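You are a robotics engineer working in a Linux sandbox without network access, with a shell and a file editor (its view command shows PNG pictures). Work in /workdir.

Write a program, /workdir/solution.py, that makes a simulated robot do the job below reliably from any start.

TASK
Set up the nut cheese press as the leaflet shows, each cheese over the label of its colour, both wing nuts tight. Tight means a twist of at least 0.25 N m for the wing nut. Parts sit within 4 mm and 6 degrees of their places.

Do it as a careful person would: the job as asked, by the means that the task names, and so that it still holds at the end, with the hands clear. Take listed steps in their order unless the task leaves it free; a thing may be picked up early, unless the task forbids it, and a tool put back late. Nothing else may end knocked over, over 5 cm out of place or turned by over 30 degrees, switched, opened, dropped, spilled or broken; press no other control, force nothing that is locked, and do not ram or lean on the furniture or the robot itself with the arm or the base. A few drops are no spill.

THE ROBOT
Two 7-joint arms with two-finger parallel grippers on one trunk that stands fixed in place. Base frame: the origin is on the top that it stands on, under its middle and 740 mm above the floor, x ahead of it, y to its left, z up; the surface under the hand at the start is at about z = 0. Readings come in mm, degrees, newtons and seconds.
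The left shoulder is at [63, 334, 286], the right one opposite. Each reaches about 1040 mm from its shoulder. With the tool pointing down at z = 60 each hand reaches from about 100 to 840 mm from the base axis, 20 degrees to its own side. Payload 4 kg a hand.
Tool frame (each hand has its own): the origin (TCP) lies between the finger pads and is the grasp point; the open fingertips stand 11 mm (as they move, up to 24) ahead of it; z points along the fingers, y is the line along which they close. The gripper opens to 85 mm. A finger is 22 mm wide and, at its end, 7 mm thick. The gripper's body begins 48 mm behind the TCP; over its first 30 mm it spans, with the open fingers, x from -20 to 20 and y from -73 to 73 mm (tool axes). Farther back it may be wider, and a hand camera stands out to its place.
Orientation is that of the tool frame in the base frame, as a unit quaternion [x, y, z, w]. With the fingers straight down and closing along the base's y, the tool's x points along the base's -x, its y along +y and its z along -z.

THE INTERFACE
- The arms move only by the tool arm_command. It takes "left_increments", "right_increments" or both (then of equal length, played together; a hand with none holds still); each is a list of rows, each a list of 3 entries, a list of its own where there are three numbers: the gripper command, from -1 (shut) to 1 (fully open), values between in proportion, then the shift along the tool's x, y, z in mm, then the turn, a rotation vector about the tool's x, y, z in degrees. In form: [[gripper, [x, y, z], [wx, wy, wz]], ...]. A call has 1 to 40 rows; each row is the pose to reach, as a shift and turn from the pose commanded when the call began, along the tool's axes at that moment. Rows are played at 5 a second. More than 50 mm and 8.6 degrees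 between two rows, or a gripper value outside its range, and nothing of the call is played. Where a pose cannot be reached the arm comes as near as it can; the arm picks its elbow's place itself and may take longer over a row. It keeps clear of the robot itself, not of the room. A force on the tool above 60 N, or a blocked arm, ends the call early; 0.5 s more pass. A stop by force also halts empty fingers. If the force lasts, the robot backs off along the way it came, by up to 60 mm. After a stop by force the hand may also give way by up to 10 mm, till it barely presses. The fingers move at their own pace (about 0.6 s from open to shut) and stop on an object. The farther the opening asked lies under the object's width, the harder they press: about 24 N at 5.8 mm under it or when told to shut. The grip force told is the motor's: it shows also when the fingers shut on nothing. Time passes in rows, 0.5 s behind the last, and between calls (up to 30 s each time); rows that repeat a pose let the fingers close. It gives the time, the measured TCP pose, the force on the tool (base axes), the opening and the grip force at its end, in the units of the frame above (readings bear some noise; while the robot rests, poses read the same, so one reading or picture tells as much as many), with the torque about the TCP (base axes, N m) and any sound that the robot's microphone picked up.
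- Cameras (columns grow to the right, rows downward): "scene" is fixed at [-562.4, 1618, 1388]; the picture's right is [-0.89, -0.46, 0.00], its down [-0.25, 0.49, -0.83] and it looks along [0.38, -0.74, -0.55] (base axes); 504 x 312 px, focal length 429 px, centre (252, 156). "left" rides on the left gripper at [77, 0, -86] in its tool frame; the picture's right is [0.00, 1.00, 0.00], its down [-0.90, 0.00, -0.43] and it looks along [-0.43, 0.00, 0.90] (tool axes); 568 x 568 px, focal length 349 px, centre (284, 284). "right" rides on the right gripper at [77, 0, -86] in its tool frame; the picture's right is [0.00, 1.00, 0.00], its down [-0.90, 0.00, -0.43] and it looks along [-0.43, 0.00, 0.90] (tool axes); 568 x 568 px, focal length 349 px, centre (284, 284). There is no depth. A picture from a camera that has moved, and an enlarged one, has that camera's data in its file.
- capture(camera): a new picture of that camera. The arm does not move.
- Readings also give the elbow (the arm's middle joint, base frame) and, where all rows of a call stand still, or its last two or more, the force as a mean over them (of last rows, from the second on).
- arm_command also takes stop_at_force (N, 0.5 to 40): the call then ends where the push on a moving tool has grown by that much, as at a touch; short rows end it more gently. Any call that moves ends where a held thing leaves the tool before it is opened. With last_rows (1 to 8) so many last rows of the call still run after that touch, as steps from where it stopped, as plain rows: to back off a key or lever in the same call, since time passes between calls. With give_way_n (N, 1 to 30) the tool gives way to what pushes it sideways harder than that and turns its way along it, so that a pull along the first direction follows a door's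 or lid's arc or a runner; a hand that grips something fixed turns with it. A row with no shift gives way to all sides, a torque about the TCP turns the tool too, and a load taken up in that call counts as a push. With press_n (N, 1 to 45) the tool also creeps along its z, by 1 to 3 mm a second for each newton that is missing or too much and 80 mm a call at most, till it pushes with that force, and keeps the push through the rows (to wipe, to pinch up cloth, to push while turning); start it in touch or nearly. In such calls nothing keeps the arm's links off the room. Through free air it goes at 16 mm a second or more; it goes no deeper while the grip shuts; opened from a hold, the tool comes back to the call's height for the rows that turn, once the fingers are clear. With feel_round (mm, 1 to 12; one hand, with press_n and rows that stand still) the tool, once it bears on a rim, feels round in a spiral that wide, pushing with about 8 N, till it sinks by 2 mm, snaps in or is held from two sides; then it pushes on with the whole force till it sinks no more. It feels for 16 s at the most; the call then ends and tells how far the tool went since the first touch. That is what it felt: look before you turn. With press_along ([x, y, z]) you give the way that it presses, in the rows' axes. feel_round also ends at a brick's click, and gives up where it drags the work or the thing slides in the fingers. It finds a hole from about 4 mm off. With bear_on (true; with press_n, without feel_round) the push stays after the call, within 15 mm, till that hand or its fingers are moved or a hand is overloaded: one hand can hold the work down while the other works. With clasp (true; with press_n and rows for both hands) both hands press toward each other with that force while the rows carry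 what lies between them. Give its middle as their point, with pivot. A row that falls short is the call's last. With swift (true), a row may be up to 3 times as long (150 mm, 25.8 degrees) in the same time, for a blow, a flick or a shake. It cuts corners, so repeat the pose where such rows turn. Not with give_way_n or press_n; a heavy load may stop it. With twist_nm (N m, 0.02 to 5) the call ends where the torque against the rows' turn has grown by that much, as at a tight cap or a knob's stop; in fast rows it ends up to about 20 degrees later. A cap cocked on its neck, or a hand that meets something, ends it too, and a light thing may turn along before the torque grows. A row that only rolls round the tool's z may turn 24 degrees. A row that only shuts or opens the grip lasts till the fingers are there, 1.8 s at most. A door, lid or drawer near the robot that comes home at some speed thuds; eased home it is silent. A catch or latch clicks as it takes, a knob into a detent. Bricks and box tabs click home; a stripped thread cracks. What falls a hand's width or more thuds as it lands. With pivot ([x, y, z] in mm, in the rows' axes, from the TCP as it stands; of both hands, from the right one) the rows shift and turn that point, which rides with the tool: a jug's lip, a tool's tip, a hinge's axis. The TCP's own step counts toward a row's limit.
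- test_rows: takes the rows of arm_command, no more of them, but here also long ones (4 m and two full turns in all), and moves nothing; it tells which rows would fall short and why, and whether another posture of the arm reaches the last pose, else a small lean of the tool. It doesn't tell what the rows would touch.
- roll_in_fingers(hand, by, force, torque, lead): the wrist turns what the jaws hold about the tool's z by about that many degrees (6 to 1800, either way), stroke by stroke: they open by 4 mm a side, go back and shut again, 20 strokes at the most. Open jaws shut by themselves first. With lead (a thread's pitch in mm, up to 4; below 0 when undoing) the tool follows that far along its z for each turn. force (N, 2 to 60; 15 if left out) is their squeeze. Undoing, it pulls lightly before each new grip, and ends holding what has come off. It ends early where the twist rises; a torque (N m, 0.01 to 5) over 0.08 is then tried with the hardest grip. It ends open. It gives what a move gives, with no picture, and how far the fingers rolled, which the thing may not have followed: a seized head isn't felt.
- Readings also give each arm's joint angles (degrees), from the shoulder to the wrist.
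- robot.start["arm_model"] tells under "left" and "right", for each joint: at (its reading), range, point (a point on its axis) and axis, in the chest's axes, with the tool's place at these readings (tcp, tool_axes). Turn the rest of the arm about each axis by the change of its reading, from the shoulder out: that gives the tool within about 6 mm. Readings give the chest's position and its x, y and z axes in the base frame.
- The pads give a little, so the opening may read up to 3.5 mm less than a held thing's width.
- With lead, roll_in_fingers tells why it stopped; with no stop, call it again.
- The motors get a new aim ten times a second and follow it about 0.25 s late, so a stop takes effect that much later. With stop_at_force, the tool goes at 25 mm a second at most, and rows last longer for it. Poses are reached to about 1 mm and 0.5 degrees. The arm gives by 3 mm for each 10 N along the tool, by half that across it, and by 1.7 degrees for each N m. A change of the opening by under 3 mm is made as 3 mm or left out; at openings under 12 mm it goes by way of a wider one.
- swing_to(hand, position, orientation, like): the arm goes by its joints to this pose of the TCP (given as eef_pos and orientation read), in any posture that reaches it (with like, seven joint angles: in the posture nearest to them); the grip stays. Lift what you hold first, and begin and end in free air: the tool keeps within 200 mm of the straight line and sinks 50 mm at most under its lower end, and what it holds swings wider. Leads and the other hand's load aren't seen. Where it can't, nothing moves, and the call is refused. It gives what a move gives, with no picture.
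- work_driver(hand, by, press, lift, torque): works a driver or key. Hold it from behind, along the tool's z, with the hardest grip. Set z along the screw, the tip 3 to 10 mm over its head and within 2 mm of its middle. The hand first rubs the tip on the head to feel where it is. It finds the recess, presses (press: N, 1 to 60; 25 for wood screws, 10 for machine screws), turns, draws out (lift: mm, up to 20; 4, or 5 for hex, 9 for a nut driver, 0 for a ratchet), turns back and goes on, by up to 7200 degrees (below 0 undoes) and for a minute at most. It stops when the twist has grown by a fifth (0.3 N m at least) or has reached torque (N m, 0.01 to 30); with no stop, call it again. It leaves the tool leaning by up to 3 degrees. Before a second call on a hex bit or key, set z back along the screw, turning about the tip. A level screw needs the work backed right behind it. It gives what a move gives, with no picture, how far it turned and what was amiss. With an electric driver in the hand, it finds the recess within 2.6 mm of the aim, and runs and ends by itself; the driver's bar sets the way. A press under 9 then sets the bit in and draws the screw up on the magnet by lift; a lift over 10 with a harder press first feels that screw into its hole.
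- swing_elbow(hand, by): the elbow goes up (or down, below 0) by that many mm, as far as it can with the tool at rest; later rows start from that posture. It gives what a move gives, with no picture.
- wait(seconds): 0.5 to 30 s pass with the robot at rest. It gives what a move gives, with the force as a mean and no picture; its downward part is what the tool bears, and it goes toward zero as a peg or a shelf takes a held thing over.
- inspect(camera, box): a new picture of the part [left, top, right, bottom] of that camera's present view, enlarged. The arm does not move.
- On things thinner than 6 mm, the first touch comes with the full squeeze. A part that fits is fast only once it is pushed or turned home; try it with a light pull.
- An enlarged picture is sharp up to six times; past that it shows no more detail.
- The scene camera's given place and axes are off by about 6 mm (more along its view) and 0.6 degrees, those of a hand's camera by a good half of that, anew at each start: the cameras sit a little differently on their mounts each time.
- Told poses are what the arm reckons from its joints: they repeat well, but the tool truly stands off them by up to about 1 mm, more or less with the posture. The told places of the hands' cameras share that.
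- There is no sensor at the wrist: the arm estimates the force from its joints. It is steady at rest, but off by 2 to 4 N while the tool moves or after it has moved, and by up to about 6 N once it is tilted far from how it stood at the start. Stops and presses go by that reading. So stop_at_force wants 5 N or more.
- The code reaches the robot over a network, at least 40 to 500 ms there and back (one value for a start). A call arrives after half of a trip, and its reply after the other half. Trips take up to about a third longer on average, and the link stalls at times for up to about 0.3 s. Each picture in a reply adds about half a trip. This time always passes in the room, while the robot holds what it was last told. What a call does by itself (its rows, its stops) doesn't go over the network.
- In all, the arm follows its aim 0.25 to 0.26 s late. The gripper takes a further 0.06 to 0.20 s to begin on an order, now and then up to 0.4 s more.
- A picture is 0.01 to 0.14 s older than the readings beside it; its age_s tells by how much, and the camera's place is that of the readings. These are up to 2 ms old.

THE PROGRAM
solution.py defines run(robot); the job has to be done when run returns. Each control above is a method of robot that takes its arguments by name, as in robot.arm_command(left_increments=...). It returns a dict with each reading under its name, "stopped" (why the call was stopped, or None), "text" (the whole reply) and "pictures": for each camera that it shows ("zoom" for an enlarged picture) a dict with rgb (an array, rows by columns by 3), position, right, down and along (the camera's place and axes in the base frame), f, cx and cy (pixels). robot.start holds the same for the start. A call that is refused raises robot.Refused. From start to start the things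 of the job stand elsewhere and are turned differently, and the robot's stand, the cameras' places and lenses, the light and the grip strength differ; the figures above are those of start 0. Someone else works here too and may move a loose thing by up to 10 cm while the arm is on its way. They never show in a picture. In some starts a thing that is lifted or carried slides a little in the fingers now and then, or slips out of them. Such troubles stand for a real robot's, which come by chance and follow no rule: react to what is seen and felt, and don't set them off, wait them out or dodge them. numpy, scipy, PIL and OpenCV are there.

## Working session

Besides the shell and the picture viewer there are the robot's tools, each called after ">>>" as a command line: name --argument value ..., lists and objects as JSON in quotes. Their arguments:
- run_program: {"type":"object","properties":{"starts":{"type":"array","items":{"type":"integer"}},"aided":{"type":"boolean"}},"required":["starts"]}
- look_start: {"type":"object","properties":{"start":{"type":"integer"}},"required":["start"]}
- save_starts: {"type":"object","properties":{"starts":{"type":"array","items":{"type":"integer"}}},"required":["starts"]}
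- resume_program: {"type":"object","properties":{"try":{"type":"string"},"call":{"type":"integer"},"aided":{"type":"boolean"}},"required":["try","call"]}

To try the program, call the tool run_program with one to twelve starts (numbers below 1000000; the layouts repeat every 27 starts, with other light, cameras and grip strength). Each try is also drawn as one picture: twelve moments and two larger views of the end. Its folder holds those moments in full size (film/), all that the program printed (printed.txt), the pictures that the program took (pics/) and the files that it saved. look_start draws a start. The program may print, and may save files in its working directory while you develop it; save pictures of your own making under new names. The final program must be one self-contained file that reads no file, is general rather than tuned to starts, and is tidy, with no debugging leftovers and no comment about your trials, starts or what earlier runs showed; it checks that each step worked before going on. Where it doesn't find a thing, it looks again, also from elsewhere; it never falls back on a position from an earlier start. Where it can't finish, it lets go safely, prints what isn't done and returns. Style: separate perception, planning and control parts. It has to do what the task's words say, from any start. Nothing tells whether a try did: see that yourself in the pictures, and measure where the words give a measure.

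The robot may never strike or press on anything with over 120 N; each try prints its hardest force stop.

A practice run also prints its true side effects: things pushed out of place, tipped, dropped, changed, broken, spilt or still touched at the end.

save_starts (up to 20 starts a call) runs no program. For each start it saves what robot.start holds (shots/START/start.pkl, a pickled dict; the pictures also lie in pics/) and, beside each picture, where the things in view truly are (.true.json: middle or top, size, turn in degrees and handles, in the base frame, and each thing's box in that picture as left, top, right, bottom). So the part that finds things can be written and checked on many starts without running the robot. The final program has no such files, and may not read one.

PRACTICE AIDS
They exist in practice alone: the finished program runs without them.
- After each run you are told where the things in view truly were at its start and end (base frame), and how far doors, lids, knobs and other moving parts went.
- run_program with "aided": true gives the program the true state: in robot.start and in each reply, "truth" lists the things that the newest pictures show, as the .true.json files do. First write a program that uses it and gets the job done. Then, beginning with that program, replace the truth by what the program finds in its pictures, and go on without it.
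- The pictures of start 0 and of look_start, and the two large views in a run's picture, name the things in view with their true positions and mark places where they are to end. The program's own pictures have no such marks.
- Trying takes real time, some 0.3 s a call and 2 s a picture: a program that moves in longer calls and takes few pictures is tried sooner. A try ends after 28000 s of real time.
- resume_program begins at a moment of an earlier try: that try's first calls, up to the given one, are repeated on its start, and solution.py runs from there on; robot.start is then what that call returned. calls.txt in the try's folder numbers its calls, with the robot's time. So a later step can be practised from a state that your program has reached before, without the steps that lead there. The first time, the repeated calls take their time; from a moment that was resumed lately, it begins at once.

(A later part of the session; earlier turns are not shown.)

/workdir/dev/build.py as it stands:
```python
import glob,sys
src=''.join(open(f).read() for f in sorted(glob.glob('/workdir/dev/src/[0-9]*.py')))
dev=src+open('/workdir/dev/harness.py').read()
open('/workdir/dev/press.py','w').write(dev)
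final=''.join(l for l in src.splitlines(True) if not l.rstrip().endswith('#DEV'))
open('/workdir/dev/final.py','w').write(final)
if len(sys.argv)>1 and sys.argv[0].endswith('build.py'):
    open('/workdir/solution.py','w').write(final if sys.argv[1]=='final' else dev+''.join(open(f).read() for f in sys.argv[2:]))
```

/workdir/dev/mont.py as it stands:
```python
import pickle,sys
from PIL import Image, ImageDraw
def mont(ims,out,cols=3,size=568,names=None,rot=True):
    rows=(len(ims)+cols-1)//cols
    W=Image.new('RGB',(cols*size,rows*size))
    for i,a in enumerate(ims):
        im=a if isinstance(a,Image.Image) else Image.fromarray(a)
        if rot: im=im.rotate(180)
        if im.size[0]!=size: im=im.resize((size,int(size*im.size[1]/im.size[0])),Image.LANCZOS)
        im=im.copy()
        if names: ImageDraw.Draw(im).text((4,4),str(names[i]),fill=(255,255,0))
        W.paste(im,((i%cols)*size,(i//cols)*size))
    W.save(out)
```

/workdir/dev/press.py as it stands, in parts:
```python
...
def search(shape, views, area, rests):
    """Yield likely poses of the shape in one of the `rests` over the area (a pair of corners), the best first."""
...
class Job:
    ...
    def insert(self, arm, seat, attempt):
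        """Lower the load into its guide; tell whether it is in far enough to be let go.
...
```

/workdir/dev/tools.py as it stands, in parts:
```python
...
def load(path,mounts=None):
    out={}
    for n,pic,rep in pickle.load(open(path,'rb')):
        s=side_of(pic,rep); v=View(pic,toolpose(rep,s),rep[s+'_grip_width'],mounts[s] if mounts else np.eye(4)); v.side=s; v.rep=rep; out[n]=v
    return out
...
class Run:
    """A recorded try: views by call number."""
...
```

```bash
cd /workdir; grep -H "held drip pan" runs/*/log.txt | sed 's/[][]/ /g' | awk '{ if ($6>3||$6<-3||$8>4) print}' | cut -c1-170; echo; grep -l "===== drip" runs/*/log.txt | wc -l; grep -c "fallen short" runs/*/log.txt | grep -v ":0"; echo; for f in runs/03[5-9]*/log.txt; do grep -H " sw " $f | awk '{for(i=1;i<=NF;i++) if($i=="sw" && ($(i+1)>40||$(i+1)<-40)) print $1,$2,$5,$6,$7,$8,$9,"sw",$(i+1),"q7",$(i+3)}' | head -4; done
```

```text
runs/010_start15/log.txt:#48 held drip pan 0.15  -0.1   0.06 12.05   -0.02  8.61 -0.01  | err    0.9  44.  -67.2  tilt 44
runs/010_start15/log.txt:#51 held drip pan 0.15  -0.22  0.06 11.34   -0.02  6.97 -0.01  | err    0.5  42.8 -68.3  tilt 45
runs/010_start15/log.txt:#53 held drip pan 0.12   0.2   0.03 12.17   -0.    0.51 -0.    | err   -0.3  43.6 -69.   tilt 45
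runs/010_start15/log.txt:#56 held drip pan 0.17  -0.05  0.03 11.69   -0.02  7.32 -0.01  | err    0.4  42.9 -68.7  tilt 45
runs/010_start15/log.txt:#59 held drip pan 0.15  -0.1   0.04 11.3    -0.02  8.08 -0.01  | err   -0.6  44.1 -67.9  tilt 45
runs/010_start15/log.txt:#62 held drip pan 0.16  0.19 0.03 8.75   -0.02  8.31 -0.01  | err    0.   42.6 -66.3  tilt 45
runs/011_start20/log.txt:#25 held drip pan 0.60  0.21 0.02 9.53   0.02 3.08 0.01  | err  0.9 1.7 1.   tilt 5
runs/011_start20/log.txt:#31 held drip pan 0.62  -3.09 -0.07  4.02   0.06 7.57 0.02  | err  0.9 0.5 0.6  tilt 9
runs/012_start26/log.txt:#26 held drip pan 0.64  -0.13  0.23  5.32   -0.   -0.38 -0.    | err  0.4 1.  0.   tilt 0
runs/039_start118/log.txt:#26 held drip pan 0.57  30.74 -0.02  2.91   -1.12 -1.31 -0.12  

88
runs/035_start25/log.txt:2
runs/039_start115/log.txt:2

runs/036_start26/log.txt:#39 r [358.9 104.6 180.5 327.1 0.1 sw -41 q7 62
runs/036_start26/log.txt:#132 r [359.8 104.7 174.9 329.4 -0.1 sw -41 q7 65
runs/037_start101/log.txt:#265 r [353.2 106.4 180.4 326.8 0. sw -41 q7 61
runs/037_start101/log.txt:#343 r [ 359.8 -125.4 175.2 126.3 sw 43 q7 -42
runs/037_start102/log.txt:#258 r [365.5 92.7 178.9 325.1 0.1 sw -41 q7 61
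runs/037_start102/log.txt:#289 r [366.6 92.2 174.5 144.7 0.4 sw 46 q7 -54
runs/037_start102/log.txt:#351 r [365.6 92.8 174. 325.7 0.1 sw -44 q7 60
runs/037_start103/log.txt:#314 r [ 362. -131.5 178. 124.9 sw 41 q7 -45
runs/037_start103/log.txt:#325 r [ 362.1 -131.7 175.9 124.9 sw 41 q7 -45
runs/037_start103/log.txt:#352 r [376. 99.6 175.4 326.1 0.1 sw -43 q7 62
runs/037_start104/log.txt:#266 r [390.6 101.8 179.4 143.2 -0.1 sw 45 q7 -58
runs/037_start104/log.txt:#295 r [391. 102.4 175.5 323.5 0.1 sw -41 q7 63
runs/037_start105/log.txt:#271 r [461.8 -74.4 48.7 90.2 -56.1 sw 46 q7 -126
runs/037_start105/log.txt:#379 r [344.2 94.8 175. 146.4 0.1 sw 43 q7 -56
runs/037_start106/log.txt:#324 r [ 344.7 -136.2 173.7 305. sw -41 q7 47
runs/037_start106/log.txt:#328 r [ 343.8 -136.5 173.6 304.9 sw -44 q7 44
runs/037_start107/log.txt:#430 r [359.7 104. 178.1 146.2 0.2 sw 43 q7 -56
runs/037_start107/log.txt:#485 r [ 382.9 -127.7 177.5 122.1 sw 41 q7 -47
runs/037_start107/log.txt:#501 r [ 382.7 -127.7 174.8 122.1 sw 42 q7 -46
runs/037_start107/log.txt:#502 r [ 383. -126.8 230.3 122.1 sw 41 q7 -51
runs/037_start108/log.txt:#303 r [ 366.4 -138.8 180.1 122.2 sw 41 q7 -46
runs/037_start108/log.txt:#311 r [ 366.1 -138.2 178.8 122. sw 42 q7 -44
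runs/037_start108/log.txt:#322 r [ 366.3 -138.7 177.1 122.4 sw 41 q7 -45
runs/037_start108/log.txt:#333 r [ 365.9 -138.4 175.1 122.1 sw 42 q7 -44
runs/037_start109/log.txt:#251 r [343.6 96.6 180. 146.9 0.5 sw 44 q7 -55
runs/037_start109/log.txt:#333 r [344.4 96.1 176.8 326.5 0.2 sw -41 q7 60
runs/037_start110/log.txt:#305 r [371.1 87.9 180.7 324.3 0.2 sw -41 q7 61
runs/037_start110/log.txt:#328 r [370.9 88.3 177.2 144.3 0.2 sw 44 q7 -56
runs/037_start111/log.txt:#293 r [344.4 96.2 177.2 147.1 0.1 sw 43 q7 -55
runs/039_start112/log.txt:#319 r [ 345.4 -135.8 175.7 304.6 sw -44 q7 44
runs/039_start112/log.txt:#323 r [ 344.7 -136.1 174.3 304.6 sw -42 q7 46
runs/039_start113/log.txt:#332 r [ 345.7 -137. 174.7 304.1 sw -41 q7 47
runs/039_start114/log.txt:#274 r [367.8 97.9 180.6 144.7 0.1 sw 45 q7 -57
runs/039_start114/log.txt:#306 r [366.3 98.4 175.6 144.8 0.4 sw 48 q7 -54
runs/039_start114/log.txt:#343 r [ 352.2 -133.1 175.1 304.1 sw -42 q7 46
runs/039_start114/log.txt:#351 r [ 352.3 -133.8 173.5 304.5 sw -43 q7 46
runs/039_start115/log.txt:#112 r [347. -83.5 128.6 225. -3.8 sw -51 q7 -43
runs/039_start115/log.txt:#118 r [346.6 -82.6 117.2 225.1 -3.9 sw -47 q7 -42
runs/039_start115/log.txt:#119 r [346.9 -82.4 104.8 225.1 -3.7 sw -50 q7 -45
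runs/039_start115/log.txt:#120 r [347. -83.2 159.7 225.1 -3.7 sw -50 q7 -41
runs/039_start116/log.txt:#254 r [344.6 95.2 180.8 328.2 0.2 sw -41 q7 62
runs/039_start116/log.txt:#261 r [345.1 95.9 179.7 147.5 0.1 sw 41 q7 -56
runs/039_start117/log.txt:#182 r [ 497.1 -411. 172.9 68.3 sw 51 q7 -64
runs/039_start117/log.txt:#332 r [ 348.2 -131.7 174.8 306. sw -41 q7 48
runs/039_start117/log.txt:#336 r [ 348.1 -131.8 174.7 305.7 sw -41 q7 48
runs/039_start117/log.txt:#340 r [ 348.1 -131.2 173.8 305.7 sw -44 q7 46
runs/039_start118/log.txt:#347 r [ 372.9 -144. 180.2 121.3 sw 41 q7 -45
runs/039_start118/log.txt:#355 r [ 373.1 -145.4 178.9 121.4 sw 41 q7 -44
runs/039_start119/log.txt:#182 r [ 509.3 -415.4 170.3 72.8 sw 48 q7 -62
runs/039_start119/log.txt:#300 r [347.6 95.4 175.7 326.9 0.1 sw -41 q7 60
runs/039_start119/log.txt:#338 r [ 343.2 -138.2 174.6 306.3 sw -43 q7 47
runs/039_start119/log.txt:#342 r [ 343.2 -137.4 174.9 305.9 sw -42 q7 47
runs/039_start120/log.txt:#346 r [ 363.9 -127. 174.3 304.6 sw -41 q7 49
runs/039_start120/log.txt:#356 r [358.1 105. 173.8 327.4 -0.1 sw -42 q7 62
runs/039_start121/log.txt:#325 r [ 359.9 -131.8 174.3 305.1 sw -41 q7 49
runs/039_start121/log.txt:#329 r [ 359.8 -131.7 174.8 305.2 sw -43 q7 47
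runs/039_start121/log.txt:#339 r [351.9 101.4 172.3 327.6 0.2 sw -46 q7 59
runs/039_start122/log.txt:#316 r [ 342.8 -135.1 178.7 125.5 sw 41 q7 -45
runs/039_start123/log.txt:#316 r [ 345. -136. 180.2 125.1 sw 42 q7 -44
runs/039_start123/log.txt:#355 r [345. 96.2 173.6 326.4 -0.4 sw -50 q7 55
```

```bash
cd /workdir; python - <<'EOF'
import sys; sys.path.insert(0,'/workdir/dev')
from tools import *
r=Run('039_start115')
for n in list(range(100,142))+[151,152]:
    name,kw,rep=r.calls[n-1]
    if name=='capture': continue
    print(n,name,np.array(rep['right_eef_pos']),'J',np.array(rep['right_joint angles']),'elb',np.array(rep['right_elbow']),'L',np.array(rep['left_eef_pos']),np.array(rep['left_elbow']),[l for l in rep['text'].split('\n') if l and not l.startswith(('time','left_','right_','chest'))])
st=pickle.load(open('runs/039_start115/calls.pkl','rb'))[0]
print(st['text'])
for j in st['arm_model']['right']['joints'] if 'joints' in st['arm_model']['right'] else [st['arm_model']['right']]: print(j)
EOF
```

```text
100 arm_command [ 419.8 -379.8  230. ] J [137.1 -14.6 141.5 108.6  10.2  60.3  20.3] elb [ 146.1 -387.1  693.9] L [347.   40.7  97.1] [206.9 126.  623. ] ["left joints allow a turn about the tool's z of: [220.0, -250.0]"]
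102 arm_command [ 419.8 -379.7  230. ] J [137.1 -14.6 141.5 108.6  10.2  60.3  20.3] elb [ 146.1 -387.1  693.9] L [347.3  41.8  84.7] [211.8 121.1 618.1] ["left joints allow a turn about the tool's z of: [220.0, -250.0]"]
103 arm_command [ 419.8 -379.8  230. ] J [137.1 -14.6 141.5 108.6  10.2  60.3  20.3] elb [ 146.1 -387.1  693.9] L [348.   40.7  73.7] [216.2 115.8 612.1] ["left joints allow a turn about the tool's z of: [220.0, -250.0]"]
104 arm_command [ 419.8 -379.7  229.9] J [137.1 -14.6 141.5 108.6  10.2  60.3  20.3] elb [ 146.1 -387.1  693.9] L [347.4  40.8 127.8] [194.1 137.8 634.9] ["left joints allow a turn about the tool's z of: [220.0, -250.0]"]
106 arm_command [ 419.9 -379.7  230. ] J [137.1 -14.6 141.5 108.6  10.2  60.3  20.3] elb [ 146.1 -387.1  693.9] L [420.5 380.3 229.9] [157.1 310.8 694.9] ["left joints allow a turn about the tool's z of: [110.0, -320.0]"]
107 arm_command [ 271.4 -233.4   95.2] J [163.9 -23.7 133.4 137.8  30.   35.4 -24.9] elb [ 223.1 -359.9  673. ] L [420.4 379.8 230.1] [156.  310.9 695. ] ["right joints allow a turn about the tool's z of: [160.0, -270.0]"]
109 arm_command [ 272.3 -233.    61.1] J [171.2 -29.4 141.9 139.6  39.6  28.6 -33.5] elb [ 263.  -343.9  654. ] L [420.3 379.6 230.3] [156.  310.9 695. ] ["right joints allow a turn about the tool's z of: [150.0, -270.0]"]
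110 arm_command [ 272.7 -233.    35.4] J [171.8 -35.7 141.5 140.9  54.8  26.7 -48.7] elb [ 302.1 -347.9  629.9] L [420.3 379.7 230.3] [156.  310.9 695. ] ["right joints allow a turn about the tool's z of: [130.0, -260.0]"]
111 arm_command [ 272.6 -233.1   35.7] J [171.8 -35.7 141.5 140.9  54.8  26.7 -48.7] elb [ 302.1 -347.9  629.9] L [420.3 379.7 230.2] [156.  310.9 695. ] ["right joints allow a turn about the tool's z of: [130.0, -260.0]"]
112 arm_command [347.  -83.5 128.6] J [173.8 -49.9 105.4 110.2  49.2  69.4 -43.4] elb [ 376.9 -350.9  561.8] L [420.3 379.7 230.3] [156.  310.9 695. ] ["right joints allow a turn about the tool's z of: [130.0, -240.0]"]
113 swing_elbow [346.9 -83.3 129.1] J [175.1 -46.2 110.1 110.3  45.7  65.9 -39.8] elb [ 359.8 -342.   580.9] L [420.3 379.7 230.2] [156.  310.9 695. ] ['right hand out of reach, approached as far as the arm can: row 1']
114 swing_elbow [346.8 -83.4 129. ] J [175.  -46.3 110.1 110.3  45.7  65.9 -39.8] elb [ 359.8 -342.   580.9] L [420.3 379.7 230.2] [156.  310.9 695. ] ['right hand out of reach, approached as far as the arm can: row 1']
115 swing_elbow [346.8 -83.4 129. ] J [175.  -46.3 110.1 110.3  45.7  65.9 -39.8] elb [ 359.8 -342.   580.9] L [420.3 379.7 230.2] [156.  310.9 695. ] ['right hand out of reach, approached as far as the arm can: row 1']
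116 swing_elbow [346.8 -83.4 129. ] J [175.  -46.3 110.1 110.3  45.7  65.9 -39.8] elb [ 359.8 -342.   580.9] L [420.3 379.7 230.2] [156.  310.9 695. ] ['right hand out of reach, approached as far as the arm can: row 1']
118 arm_command [346.6 -82.6 117.2] J [175.3 -48.5 109.7 111.   48.3  65.7 -42. ] elb [ 371.  -341.2  569. ] L [420.3 379.7 230.2] [156.  310.9 695. ] ["right joints allow a turn about the tool's z of: [130.0, -240.0]"]
119 arm_command [346.9 -82.4 104.8] J [175.3 -51.4 108.6 111.7  51.6  66.2 -44.8] elb [ 385.1 -343.2  553.1] L [420.3 379.7 230.2] [156.  310.9 695. ] ["right joints allow a turn about the tool's z of: [130.0, -240.0]"]
120 arm_command [347.  -83.2 159.7] J [172.3 -46.8 102.8 108.1  45.4  72.5 -40.9] elb [ 362.  -357.1  578. ] L [420.3 379.7 230.2] [156.  310.9 695. ] ["right joints allow a turn about the tool's z of: [140.0, -240.0]"]
122 swing_elbow [347.  -82.9 159.2] J [174.7 -41.  111.2 107.9  39.4  67.3 -34.2] elb [ 331.9 -341.   607. ] L [420.3 379.7 230.2] [156.  310.9 695. ] ['right hand out of reach, approached as far as the arm can: row 1']
123 swing_elbow [347.  -82.8 159.1] J [174.7 -41.  111.2 108.   39.4  67.3 -34.2] elb [ 331.9 -341.   607. ] L [420.3 379.7 230.2] [156.  310.9 695. ] ['right hand out of reach, approached as far as the arm can: row 1']
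124 swing_elbow [347.  -82.9 159.1] J [174.7 -41.  111.2 108.   39.4  67.3 -34.2] elb [ 331.9 -341.   607. ] L [420.3 379.7 230.2] [156.  310.9 695. ] ['right hand out of reach, approached as far as the arm can: row 1']
125 swing_elbow [347.  -82.9 159.1] J [174.7 -41.  111.2 108.   39.4  67.3 -34.2] elb [ 331.9 -341.   607. ] L [420.3 379.7 230.2] [156.  310.9 695. ] ['right hand out of reach, approached as far as the arm can: row 1']
126 arm_command [ 273.2 -401.8   95.7] J [117.9 -39.9 107.6 137.1  52.1  57.2 -19.7] elb [ 196.  -558.2  613.1] L [420.2 379.9 230.1] [156.  310.9 695. ] ["right joints allow a turn about the tool's z of: [200.0, -230.0]"]
127 swing_elbow [ 274.3 -401.6   95.8] J [147.2 -20.7 155.9 136.3  26.6  37.2  16.4] elb [ 192.1 -395.   680.1] L [420.2 379.9 230.1] [156.  310.9 695. ] ['right hand out of reach, approached as far as the arm can: row 1']
129 arm_command [ 273.9 -402.3   61.6] J [149.2 -27.4 157.8 138.2  35.8  30.9   6.8] elb [ 233.1 -412.9  661.1] L [420.2 379.9 230.1] [156.  310.9 695. ] ["right joints allow a turn about the tool's z of: [190.0, -230.0]"]
130 arm_command [ 273.9 -402.4   35.4] J [146.8 -33.7 153.9 139.5  50.   28.7  -8.2] elb [ 262.8 -442.1  637. ] L [420.2 379.9 230.1] [156.  310.9 695. ] ["right joints allow a turn about the tool's z of: [190.0, -220.0]"]
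131 arm_command [ 273.9 -402.4   35.7] J [146.8 -33.7 154.  139.5  50.   28.7  -8.2] elb [ 263.  -442.1  637.9] L [420.2 379.9 230. ] [156.  310.9 695. ] ["right joints allow a turn about the tool's z of: [190.0, -220.0]"]
132 arm_command [299.3 -74.1 140.9] J [175.5 -62.7  89.5 109.7  52.3  84.5 -72.2] elb [ 431.  -347.8  485. ] L [420.2 380.  230.1] [156.  310.9 695. ] ['right hand out of reach, approached as far as the arm can: row 17 (row 17: joint 1 at its end (1 is at the shoulder); short by 19.0 mm and 0.0 degrees)', "right joints allow a turn about the tool's z of: [110.0, -250.0]"]
133 arm_command [289.6 -74.7 141.6] J [175.2 -61.9  89.  111.6  52.1  82.9 -74. ] elb [ 428.  -348.9  490. ] L [420.2 379.9 230. ] [156.  310.9 695. ] ['right hand out of reach, approached as far as the arm can: row 2 (row 2: joint 1 at its end (1 is at the shoulder); short by 28.0 mm and 1.0 degrees)', "right joints allow a turn about the tool's z of: [110.0, -250.0]"]
134 arm_command [290.2 -75.9 121.9] J [175.5 -63.5  90.7 113.4  54.8  81.1 -75.2] elb [ 433.9 -347.2  479. ] L [420.2 379.9 230. ] [156.  310.9 695. ] ['right hand out of reach, approached as far as the arm can: row 6 (row 6: joint 1 at its end (1 is at the shoulder); short by 4.0 mm and 0.0 degrees)', "right joints allow a turn about the tool's z of: [100.0, -250.0]"]
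135 arm_command [291.1 -76.6 151.7] J [174.6 -61.   88.1 110.9  50.9  83.9 -73.2] elb [ 424.  -353.   496.1] L [420.2 379.9 230. ] [156.  310.9 695. ] ["right joints allow a turn about the tool's z of: [110.0, -250.0]"]
136 swing_elbow [290.8 -76.5 152. ] J [175.4 -47.6 102.6 110.9  40.5  71.5 -60. ] elb [ 367.1 -340.9  573.9] L [420.2 379.9 230. ] [156.  310.9 695. ] ['right hand out of reach, approached as far as the arm can: row 1']
137 swing_elbow [290.7 -76.6 151.8] J [175.4 -47.7 102.6 110.9  40.5  71.5 -60.1] elb [ 367.2 -342.   573.7] L [420.2 379.9 230.1] [156.  310.9 695. ] ['right hand out of reach, approached as far as the arm can: row 1']
138 swing_elbow [290.7 -76.6 151.9] J [175.4 -47.7 102.6 110.9  40.5  71.5 -60.1] elb [ 367.2 -342.   573.7] L [420.2 379.9 230. ] [156.  310.9 695. ] ['right hand out of reach, approached as far as the arm can: row 1']
139 swing_elbow [290.7 -76.6 151.9] J [175.4 -47.7 102.6 110.9  40.5  71.5 -60.1] elb [ 367.2 -342.   573.7] L [420.2 379.9 230. ] [156.  310.9 695. ] ['right hand out of reach, approached as far as the arm can: row 1']
140 arm_command [308.9 -65.7 183.9] J [171.8 -40.1  98.1 113.7  43.4  67.3 -61.8] elb [ 324.9 -355.1  611.9] L [420.2 379.9 230. ] [156.  310.9 695. ] ["right joints allow a turn about the tool's z of: [120.0, -260.0]"]
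141 swing_elbow [308.9 -65.8 183.9] J [175.4 -30.2 111.5 113.7  32.8  59.2 -49.5] elb [ 266.9 -333.   653. ] L [420.2 379.9 230. ] [156.  310.9 695. ] ['right hand out of reach, approached as far as the arm can: row 1']
152 arm_command [172.4 -82.8 177.1] J [ 175.4  -24.1   94.   129.2   30.1   53.1 -175.2] elb [ 226.1 -330.8  673. ] L [420.2 379.9 230.1] [156.  310.9 695. ] ['right hand out of reach, approached as far as the arm can: row 5 (row 5: joint 1, 7 at its end (1 is at the shoulder); short by 20.0 mm and 0.0 degrees)', "right joints allow a turn about the tool's z of: [10.0, -360.0]"]
time_s: 0.0
left_eef_pos: [542.7, -28.2, 286.3]
left_orientation: [0.0, 1.0, 0.0, 0.0]
left_force: [0.0, 0.0, 0.0]
left_ft_torque: [0.0, 0.0, 0.0]
left_grip_width: 85.1
left_gripper_force: 0.1
left_joint angles: [33.0, 43.5, -9.3, 46.3, 6.4, 90.6, 140.3]
left_elbow: [304.9, 178.1, 591.9]
right_eef_pos: [375.9, -392.3, 333.1]
right_orientation: [-0.001, 1.0, 0.0, 0.001]
right_force: [0.0, 0.0, 0.0]
right_ft_torque: [0.0, 0.0, 0.0]
right_grip_width: 85.1
right_gripper_force: 0.2
right_joint angles: [104.1, -41.3, 67.1, 101.3, 37.7, 95.9, 141.2]
right_elbow: [136.2, -592.1, 606.0]
chest position: [0.0, -0.0, 285.7]
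chest axes: [[1.0, 0.0004, 0.0], [-0.0004, 1.0, 0.0], [0.0, 0.0, 1.0]]
{'at': [104.13, -41.25, 67.11, 101.31, 37.69, 95.9, 141.23], 'range': [[-175.0, 175.0], [-126.0, 126.0], [-175.0, 175.0], [2.0, 145.0], [-175.0, 175.0], [-117.0, 117.0], [-175.0, 175.0]], 'point': [[60.0, -330.0, -128.3], [65.2, -328.7, 0.0], [105.3, -461.7, 158.2], [135.7, -592.5, 320.2], [293.6, -458.8, 345.8], [375.5, -392.5, 356.8], [375.7, -392.3, 189.4]], 'axis': [[0.0, 0.0, 1.0], [-0.9697, -0.2442, 0.0], [-0.161, 0.6394, -0.7518], [-0.5463, 0.5767, 0.6075], [-0.7744, -0.6241, -0.1041], [-0.6274, 0.7787, -0.0008], [-0.0015, -0.0002, 1.0]], 'slides': [False, False, False, False, False, False, False], 'tcp': [375.9, -392.3, 47.3], 'tool_axes': [[-1.0, -0.0015, -0.0015], [-0.0015, 1.0, 0.0002], [0.0015, 0.0002, -1.0]]}
```

View /workdir/runs/039_start115/film.png

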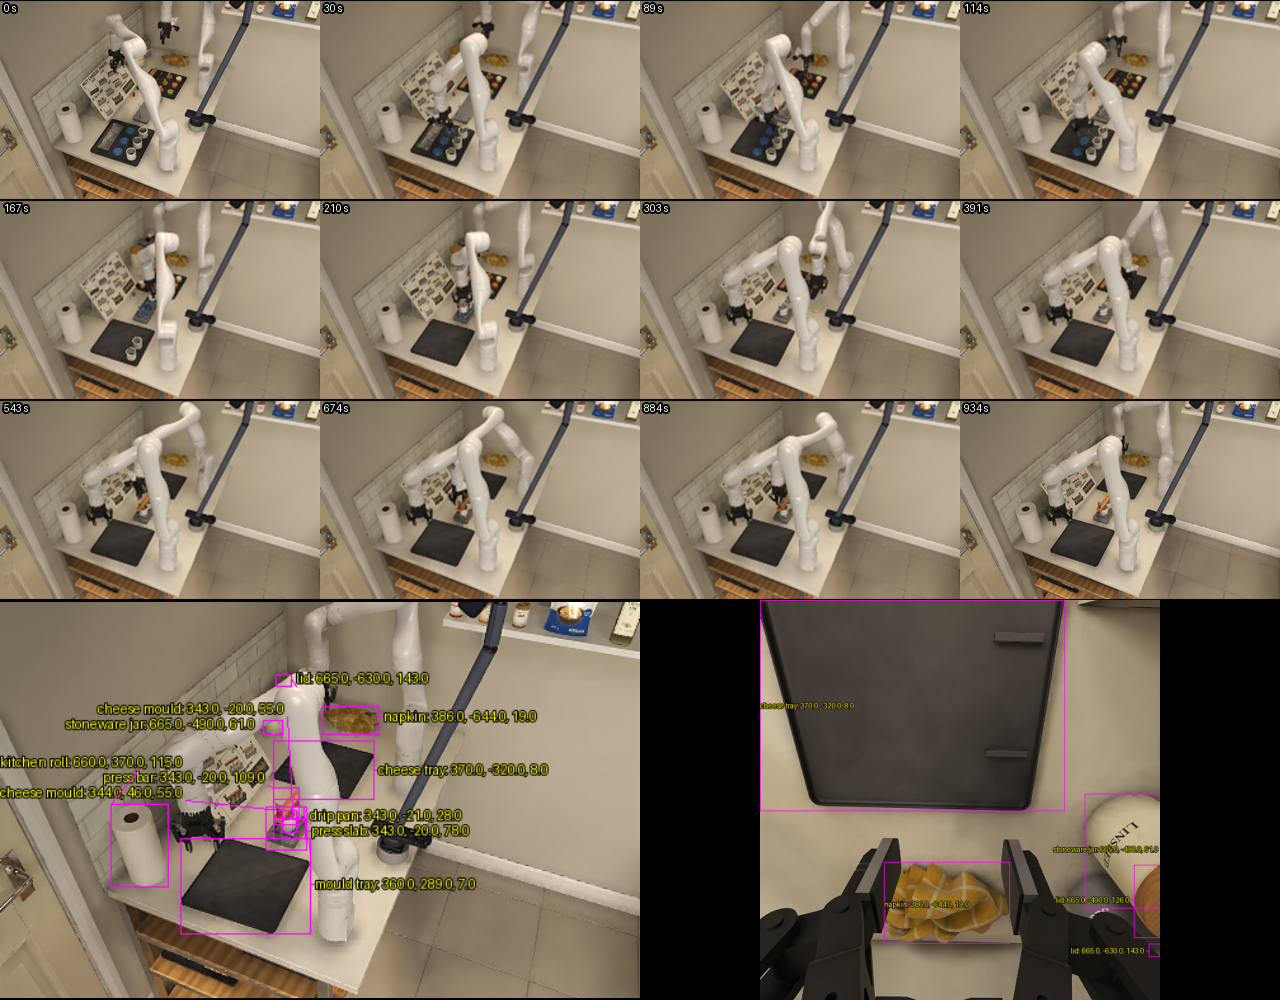

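```bash
cd /workdir; cat > /tmp/j1.py <<'EOF'
import sys; sys.path.insert(0,'/workdir/dev')
from tools import *
seen=set()
for p in sorted(glob.glob('shots/*/start.pkl'))+sorted(glob.glob('runs/*/calls.pkl')):
    d=pickle.load(open(p,'rb')); st=d if isinstance(d,dict) else d[0]
    if st['time_s']>1: continue
    key=re.search(r'(\d+)/[a-z]+\.pkl',p)[1]
    if key not in seen:
        seen.add(key)
        for s in ('left','right'):
            J=np.array(st[s+'_joint angles'])
            if J[1]<5 or abs(J[0])>75 or J[5]<0 or abs(J[2])>80 or abs(J[4])>80: print('START',key,s,J)
    if not isinstance(d,dict) and p>'runs/024':
        for s in ('left','right'):
            JJ=np.array([c[2][s+'_joint angles'] for c in d[1] if s+'_joint angles' in c[2]])
            if not len(JJ): continue
            bad=np.flatnonzero((np.abs(JJ[:,0])>110)|(np.abs(JJ[:,2])>110)|(np.abs(JJ[:,4])>120))
            if len(bad): print('  RUN',p,s,len(bad),'of',len(JJ),'first',bad[0]+1,JJ[bad[0]],'last',bad[-1]+1,'max',np.abs(JJ).max(0)[[0,2,4]])
print(len(seen))
EOF
python /tmp/j1.py; grep -h unwound runs/*/log.txt | cut -c1-150 | head -40
```

```text
START 21 right [  43.9   24.2   86.3   96.9  -24.5   82.2 -134.3]
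START 8 right [  42.1   25.4   84.   101.3  -25.9   77.2 -132.6]
START 55 right [103.5 -42.6  66.9 103.7  38.7  94.8 140.3]
  RUN runs/024_start55/calls.pkl right 4 of 16 first 11 [132.2 -63.4  53.4  98.2  54.2 117.6 175.4] last 14 max [145.8  85.5  54.2]
  RUN runs/025_start55/calls.pkl right 1 of 310 first 12 [ 58.   34.6 113.6 102.4 -31.4  92.3  63.3] last 12 max [103.5 113.6  43.1]
START 115 right [104.1 -41.3  67.1 101.3  37.7  95.9 141.2]
  RUN runs/039_start115/calls.pkl right 108 of 348 first 12 [ 131.3  -13.9  126.3  105.    12.    67.2 -119. ] last 119 max [176.5 157.8  54.8]
87
#3 unwound [ -9.4   0.1 -34.9 102.2   0.   77.8 -25.4] -0.73 [ 330.2  -198.    330.2   180.11   -0.     -0.  ]
#3 unwound [ -8.8  -0.3 -33.8 102.6  -0.3  77.4 -25. ] -0.28 [ 329.9  -198.4   330.2   179.89    0.23   -0.23]
#20 unwound [ 21.4  -1.   -4.3 103.3  -0.1  77.5 -25.5] -1.02 [ 329.9  -198.    330.    180.23    0.12   -0.23]
#18 unwound [ 75.    4.9  94.9 102.3  -4.9  78.3  26. ] 8.84 [ 371.6  -396.6   330.1   185.04   -0.01    0.11]
#16 unwound [ 93.   -1.8 105.4 101.9   1.6  77.8  17.7] -0.65 [ 375.3  -392.5   330.2   185.62    0.23    0.01]
```

```bash
cd /workdir; cat > /tmp/j2.py <<'EOF'
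import sys; sys.path.insert(0,'/workdir/dev')
from tools import *
A=[]
for p in sorted(glob.glob('runs/*/calls.pkl')):
    if p<'runs/024' or 'start55' in p or 'start115' in p: continue
    d=pickle.load(open(p,'rb'))
    for s in ('left','right'):
        for n,c in enumerate(d[1]):
            if s+'_joint angles' in c[2]: A.append((p[5:-10],s,n+1,np.array(c[2][s+'_joint angles']),np.array(c[2][s+'_eef_pos'])))
J=np.array([a[3] for a in A]); print(J.min(0),J.max(0))
for k,sg in ((1,1),(0,-1),(0,1),(2,-1),(2,1)):
    done=set()
    for i in np.argsort(sg*J[:,k]):
        if A[i][0] not in done:
            done.add(A[i][0]); print(k,A[i])
        if len(done)==3: break
EOF
python /tmp/j2.py; grep -v "peak\| find " runs/039_start115/log.txt | head -40 | cut -c1-200;  sed -n 1,30p runs/039_start115/calls.txt
```

```text
[ -63.8    0.7  -79.3   35.3  -59.5   11.9 -156.9] [105.6  78.8  88.1 141.8  77.  104.8 165.3]
1 ('037_start105', 'left', 118, array([ 10.6,   0.7,  31.3, 138.9,  -0.9,  40.6, -68.8]), array([263. , 400.6, 158.3]))
1 ('025_start14', 'right', 129, array([ 19.1,   1. ,   0.2, 136.7,   0.4,  42.4,  41. ]), array([ 267.2, -259.4,  164.8]))
1 ('024_start60', 'left', 166, array([ 17.2,   1.2,  41.8, 138.3,  -1.4,  40.7, -94.2]), array([263.4, 415.1, 158.8]))
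0 ('025_start5', 'left', 142, array([105.6,  40. ,  33.6, 113.4,  -5.9,  22.9, -59.8]), array([ 216.9, -106.9,   63.6]))
0 ('024_start57', 'left', 119, array([100.4,  29.1,  52.8, 111.6, -28.3,  53.5, -64.3]), array([238.1, -17.5, 151.9]))
0 ('024_start62', 'right', 333, array([ 96.2,  28.2,  88.1, 112.6, -30.4,  69. , -51.9]), array([ 344.2, -136. ,  230.2]))
0 ('037_start110', 'right', 258, array([-63.8,  58.3, -39.9, 125.6, -31.6,  25.8, -39.9]), array([ 400.7, -300.2,   51. ]))
0 ('025_start57', 'left', 62, array([-44.3,  16.4, -47.6, 126.8,  17.7,  43.4, 134.8]), array([344.9, 352.1, 154.1]))
0 ('039_start119', 'right', 233, array([-42.1,  42.6, -60.9, 119.2,  50.8,  49.8,  40.4]), array([ 417.5, -338.2,   90.2]))
2 ('024_start62', 'right', 333, array([ 96.2,  28.2,  88.1, 112.6, -30.4,  69. , -51.9]), array([ 344.2, -136. ,  230.2]))
2 ('037_start108', 'right', 334, array([ 90.5,  32.3,  88. , 109.7, -34. ,  72.4, -49.2]), array([ 365. , -139.4,  230.2]))
2 ('039_start116', 'right', 338, array([ 95.4,  27.6,  86.8, 112.6, -30. ,  68.7, -51.2]), array([ 343.9, -136.6,  229.1]))
2 ('025_start57', 'right', 339, array([-17.6,  39.1, -79.3, 114.7,  43.3,  64.4,  44.8]), array([ 345.4, -135.3,  175.7]))
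2 ('024_start58', 'right', 331, array([-17.5,  39.1, -79.2, 115.1,  43.4,  64.2,  44.4]), array([ 343. , -136.6,  173.7]))
2 ('039_start112', 'right', 319, array([-17.9,  38.3, -78.9, 115.1,  42.9,  63.4,  44.4]), array([ 345.4, -135.8,  175.7]))
#1    l t=1.6 n=4 [450.  -10.1 280.6   0.1  -0.1  10.1] e [ 0.  -0.1  0.6] [-0.1  0.1  0.1] w 85.10 0.00 F [ 1.2 -1.  -0.2] Tz 0.12 sw 11 q7 138 
#3    l t=4.1 n=8 [270.1 -20.1 199.9   0.1   0.2  -9.8] e [ 0.1 -0.1 -0.1] [0.2 0.2 0.1] w 85.10 0.10 F [ 0.9 -1.4  1.6] Tz 0.10 sw 6 q7 102 
#5    l t=8.3 n=16 [409.8 280.3 265.3  90.2  -0.1  -0.1] e [-0.2  0.3  0.3] [-0.1 -0.1  0.2] w 85.10 0.00 F [-0.4 -1.4  0.6] Tz -0.12 sw -1 q7 84 
#7    l t=12.1 n=14 [385.  290.2 200.3 170.   -0.1   0.1] e [0.  0.2 0.3] [-0.1  0.1  0. ] w 85.10 0.20 F [ 1.1 -1.9  0.1] Tz -0.04 sw -4 q7 9 
#9    l t=15.9 n=14 [349.5 279.9 134.9 250.2   0.    0.2] e [-0.5 -0.1 -0.1] [0.  0.2 0.2] w 85.10 0.00 F [-0.2  0.6  1.5] Tz 0.08 sw -7 q7 -67 
#10 mount [-1.51 -0.5   2.79] [ 0.05 -0.23  0.02] (0.83 0.78 0.85 0.90 0.93 0.89)
#10 tray 0.82 [359.88 288.86   0.  ] 3.04
#11 elbow -20.86
#12 elbow -20.86
#13 elbow -20.86
#14 elbow -20.86
#15    r t=26.4 n=1 [ 376.  -392.2  330.3    0.1    0.    -0.1] e [0.1 0.1 0.3] [ 0. -0. -0.] w 85.10 0.00 F [ 0.1 -0.1  0.1] Tz -0.04 sw -23 q7 173 
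#16    r t=30.1 n=10 [ 375.3 -392.5  330.2  185.6    0.2    0. ] e [-0.6 -0.2  0.2] [ 0.2  0.1 -0.2] w 85.10 0.00 F [-0.8 -0.8  0.7] Tz -0.04 sw -1 q7 18 
#16 unwound [ 93.   -1.8 105.4 101.9   1.6  77.8  17.7] -0.65 [ 375.3  -392.5   330.2   185.62    0.23    0.01]
#17    r t=34.9 n=18 [ 420.5 -340.   265.1   69.8    0.1    0.1] e [0.5 0.  0.1] [ 0.1  0.1 -0.2] w 85.10 0.10 F [-0.9 -1.1  0.3] Tz -0.06 sw -12 q7 -119 
#19    r t=38.7 n=14 [ 420.  -359.7  265.   170.2    0.2   -0. ] e [0.  0.3 0. ] [ 0.2 -0.   0.2] w 85.10 0.00 F [-0.2  1.4 -1.5] Tz -0.08 sw -34 q7 -35 
#20 elbow -3.65
#22    r t=45.7 n=16 [ 379.3 -330.   194.8  270.    -0.2   -0. ] e [-0.7  0.  -0.2] [-0.2 -0.   0. ] w 85.10 0.00 F [0.5 0.3 1.1] Tz -0.03 sw -11 q7 78 
#24    r t=49.1 n=12 [ 340.  -319.8  134.6  200.     0.3    0.1] e [ 0.   0.2 -0.4] [0.3 0.1 0. ] w 85.10 0.10 F [-0.9 -0.4  1.5] Tz -0.07 sw -9 q7 6 
#25 mount [ 4.71 -4.93  3.  ] [-0.44 -0.29 -0.38] (0.82 0.83 0.77 0.75 0.81 0.76)
#25 tray 0.84 [ 370.25 -320.16    0.  ] 179.90
#25 labels [[-0.13  0.44] [ 0.04  0.16] [ 0.49  0.46]] ([0.02 0.14] [0.49 0.65] [-0.14  0.48])
#25 ===== drip pan
#25 grasp drip pan 3.34 [443.46 291.96  25.13 273.81   5.99   0.4 ]
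#26    l t=65.0 n=5 [443.9 291.7 132.9 273.9   6.1   0.4] e [ 0.44 -0.26  0.49] [0.1 0.  0.1] w 85.10 0.10 F [ 0.7 -1.   1.4] Tz 0.17 sw -16 q7 -88 
#27 follow drip pan 0.84 [444.49 293.71   4.  ] [1.13 0.23 0.  ]  93.02
#28    l t=66.7 n=2 [444.1 293.2  50.  272.9   5.9   0.6] e [-0.03  0.74 -0.64] [-0.1  0.2 -0. ] w 85.10 0.20 F [0.3 0.2 0.3] Tz 0.02 sw -16 q7 -81 
#29    l t=68.4 n=5 [444.7 291.5  25.5 272.9   5.7   0.4] e [ 0.1   0.05 -0.27] [-0.2  0.1 -0. ] w 85.10 0.00 F [-0.8 -0.7  1.8] Tz 0.07 sw -16 q7 -80 stop_at_force
#30    l t=69.7 n=1 [444.8 291.5  26.5 272.9   5.7   0.4] e [0.2  0.05 0.73] [-0.2  0.1 -0. ] w 75.90 28.10 F [-2.4 -0.1  3.1] Tz 0.15 sw -16 q7 -80 
#31    l t=77.1 n=23 [344.2 -22.9  62.7 269.7   5.8   0.1] e [ 0.16 -0.31 -0.  ] [ 0.1  0.1 -0.3] w 75.90 28.30 F [ 1.5  0.4 -1.3] Tz 0.05 sw -20 q7 -122 
#32 elbow -5.74
#33 held drip pan 0.74 [-0.14 -0.27  0.25] [0.   0.27 0.  ] 
#33 follow slab 0.89 [344.31 -21.64   0.  ] [ 0.28 -1.28  0.  ]  89.91
#34    l t=80.3 n=1 [344.7 -22.1  50.3 270.3   5.8   0.3] e [ 0.32  0.05 -0.45] [-0.   0.1  0. ] w 75.90 28.10 F [-0.5 -0.5 -1.1] Tz 0.02 sw -6 q7 -138 
#34 entry [-0.32 -0.33 -8.54] -0.34
#35    l t=81.7 n=4 [344.6 -22.7  41.5 270.1   5.8   0.1] e [ 0.54 -0.22  1.29] [-0.  -0.  -0.2] w 75.90 28.00 F [ 0.3 -0.3  1.7] Tz 0.18 sw -6 q7 -138 stop_at_force
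#35 seat drip pan [-0.29  0.27 -1.74] [ 0.3 -0.3  1.7]
#36    l t=83.4 n=4 [343.7 -22.8  95.7 270.1   5.7   0. ] e [-0.36 -0.32  0.49] [-0.1 -0.1 -0.2] w 85.10 0.10 F [ 0.4 -0.6 -1.2] Tz 0.06 sw -6 q7 -138 
#37 check drip pan 0.78 [ 0.43 -0.22 -0.03] 0.41 
#37 ===== drain plate
1 1.6 s arm_command
2 1.7 s capture
3 4.1 s arm_command
4 4.3 s capture
5 8.3 s arm_command
6 8.5 s capture
7 12.1 s arm_command
8 12.2 s capture
9 15.9 s arm_command
10 16.1 s capture
11 22.6 s swing_elbow
12 23.6 s swing_elbow
13 24.5 s swing_elbow
14 25.5 s swing_elbow
15 26.4 s arm_command
16 30.1 s arm_command
17 34.9 s arm_command
18 35.0 s capture
19 38.7 s arm_command
20 41.4 s swing_elbow
21 41.5 s capture
22 45.7 s arm_command
23 45.9 s capture
24 49.1 s arm_command
25 49.3 s capture
26 65.0 s arm_command
27 65.2 s capture
28 66.7 s arm_command
29 68.4 s arm_command
30 69.7 s arm_command
```

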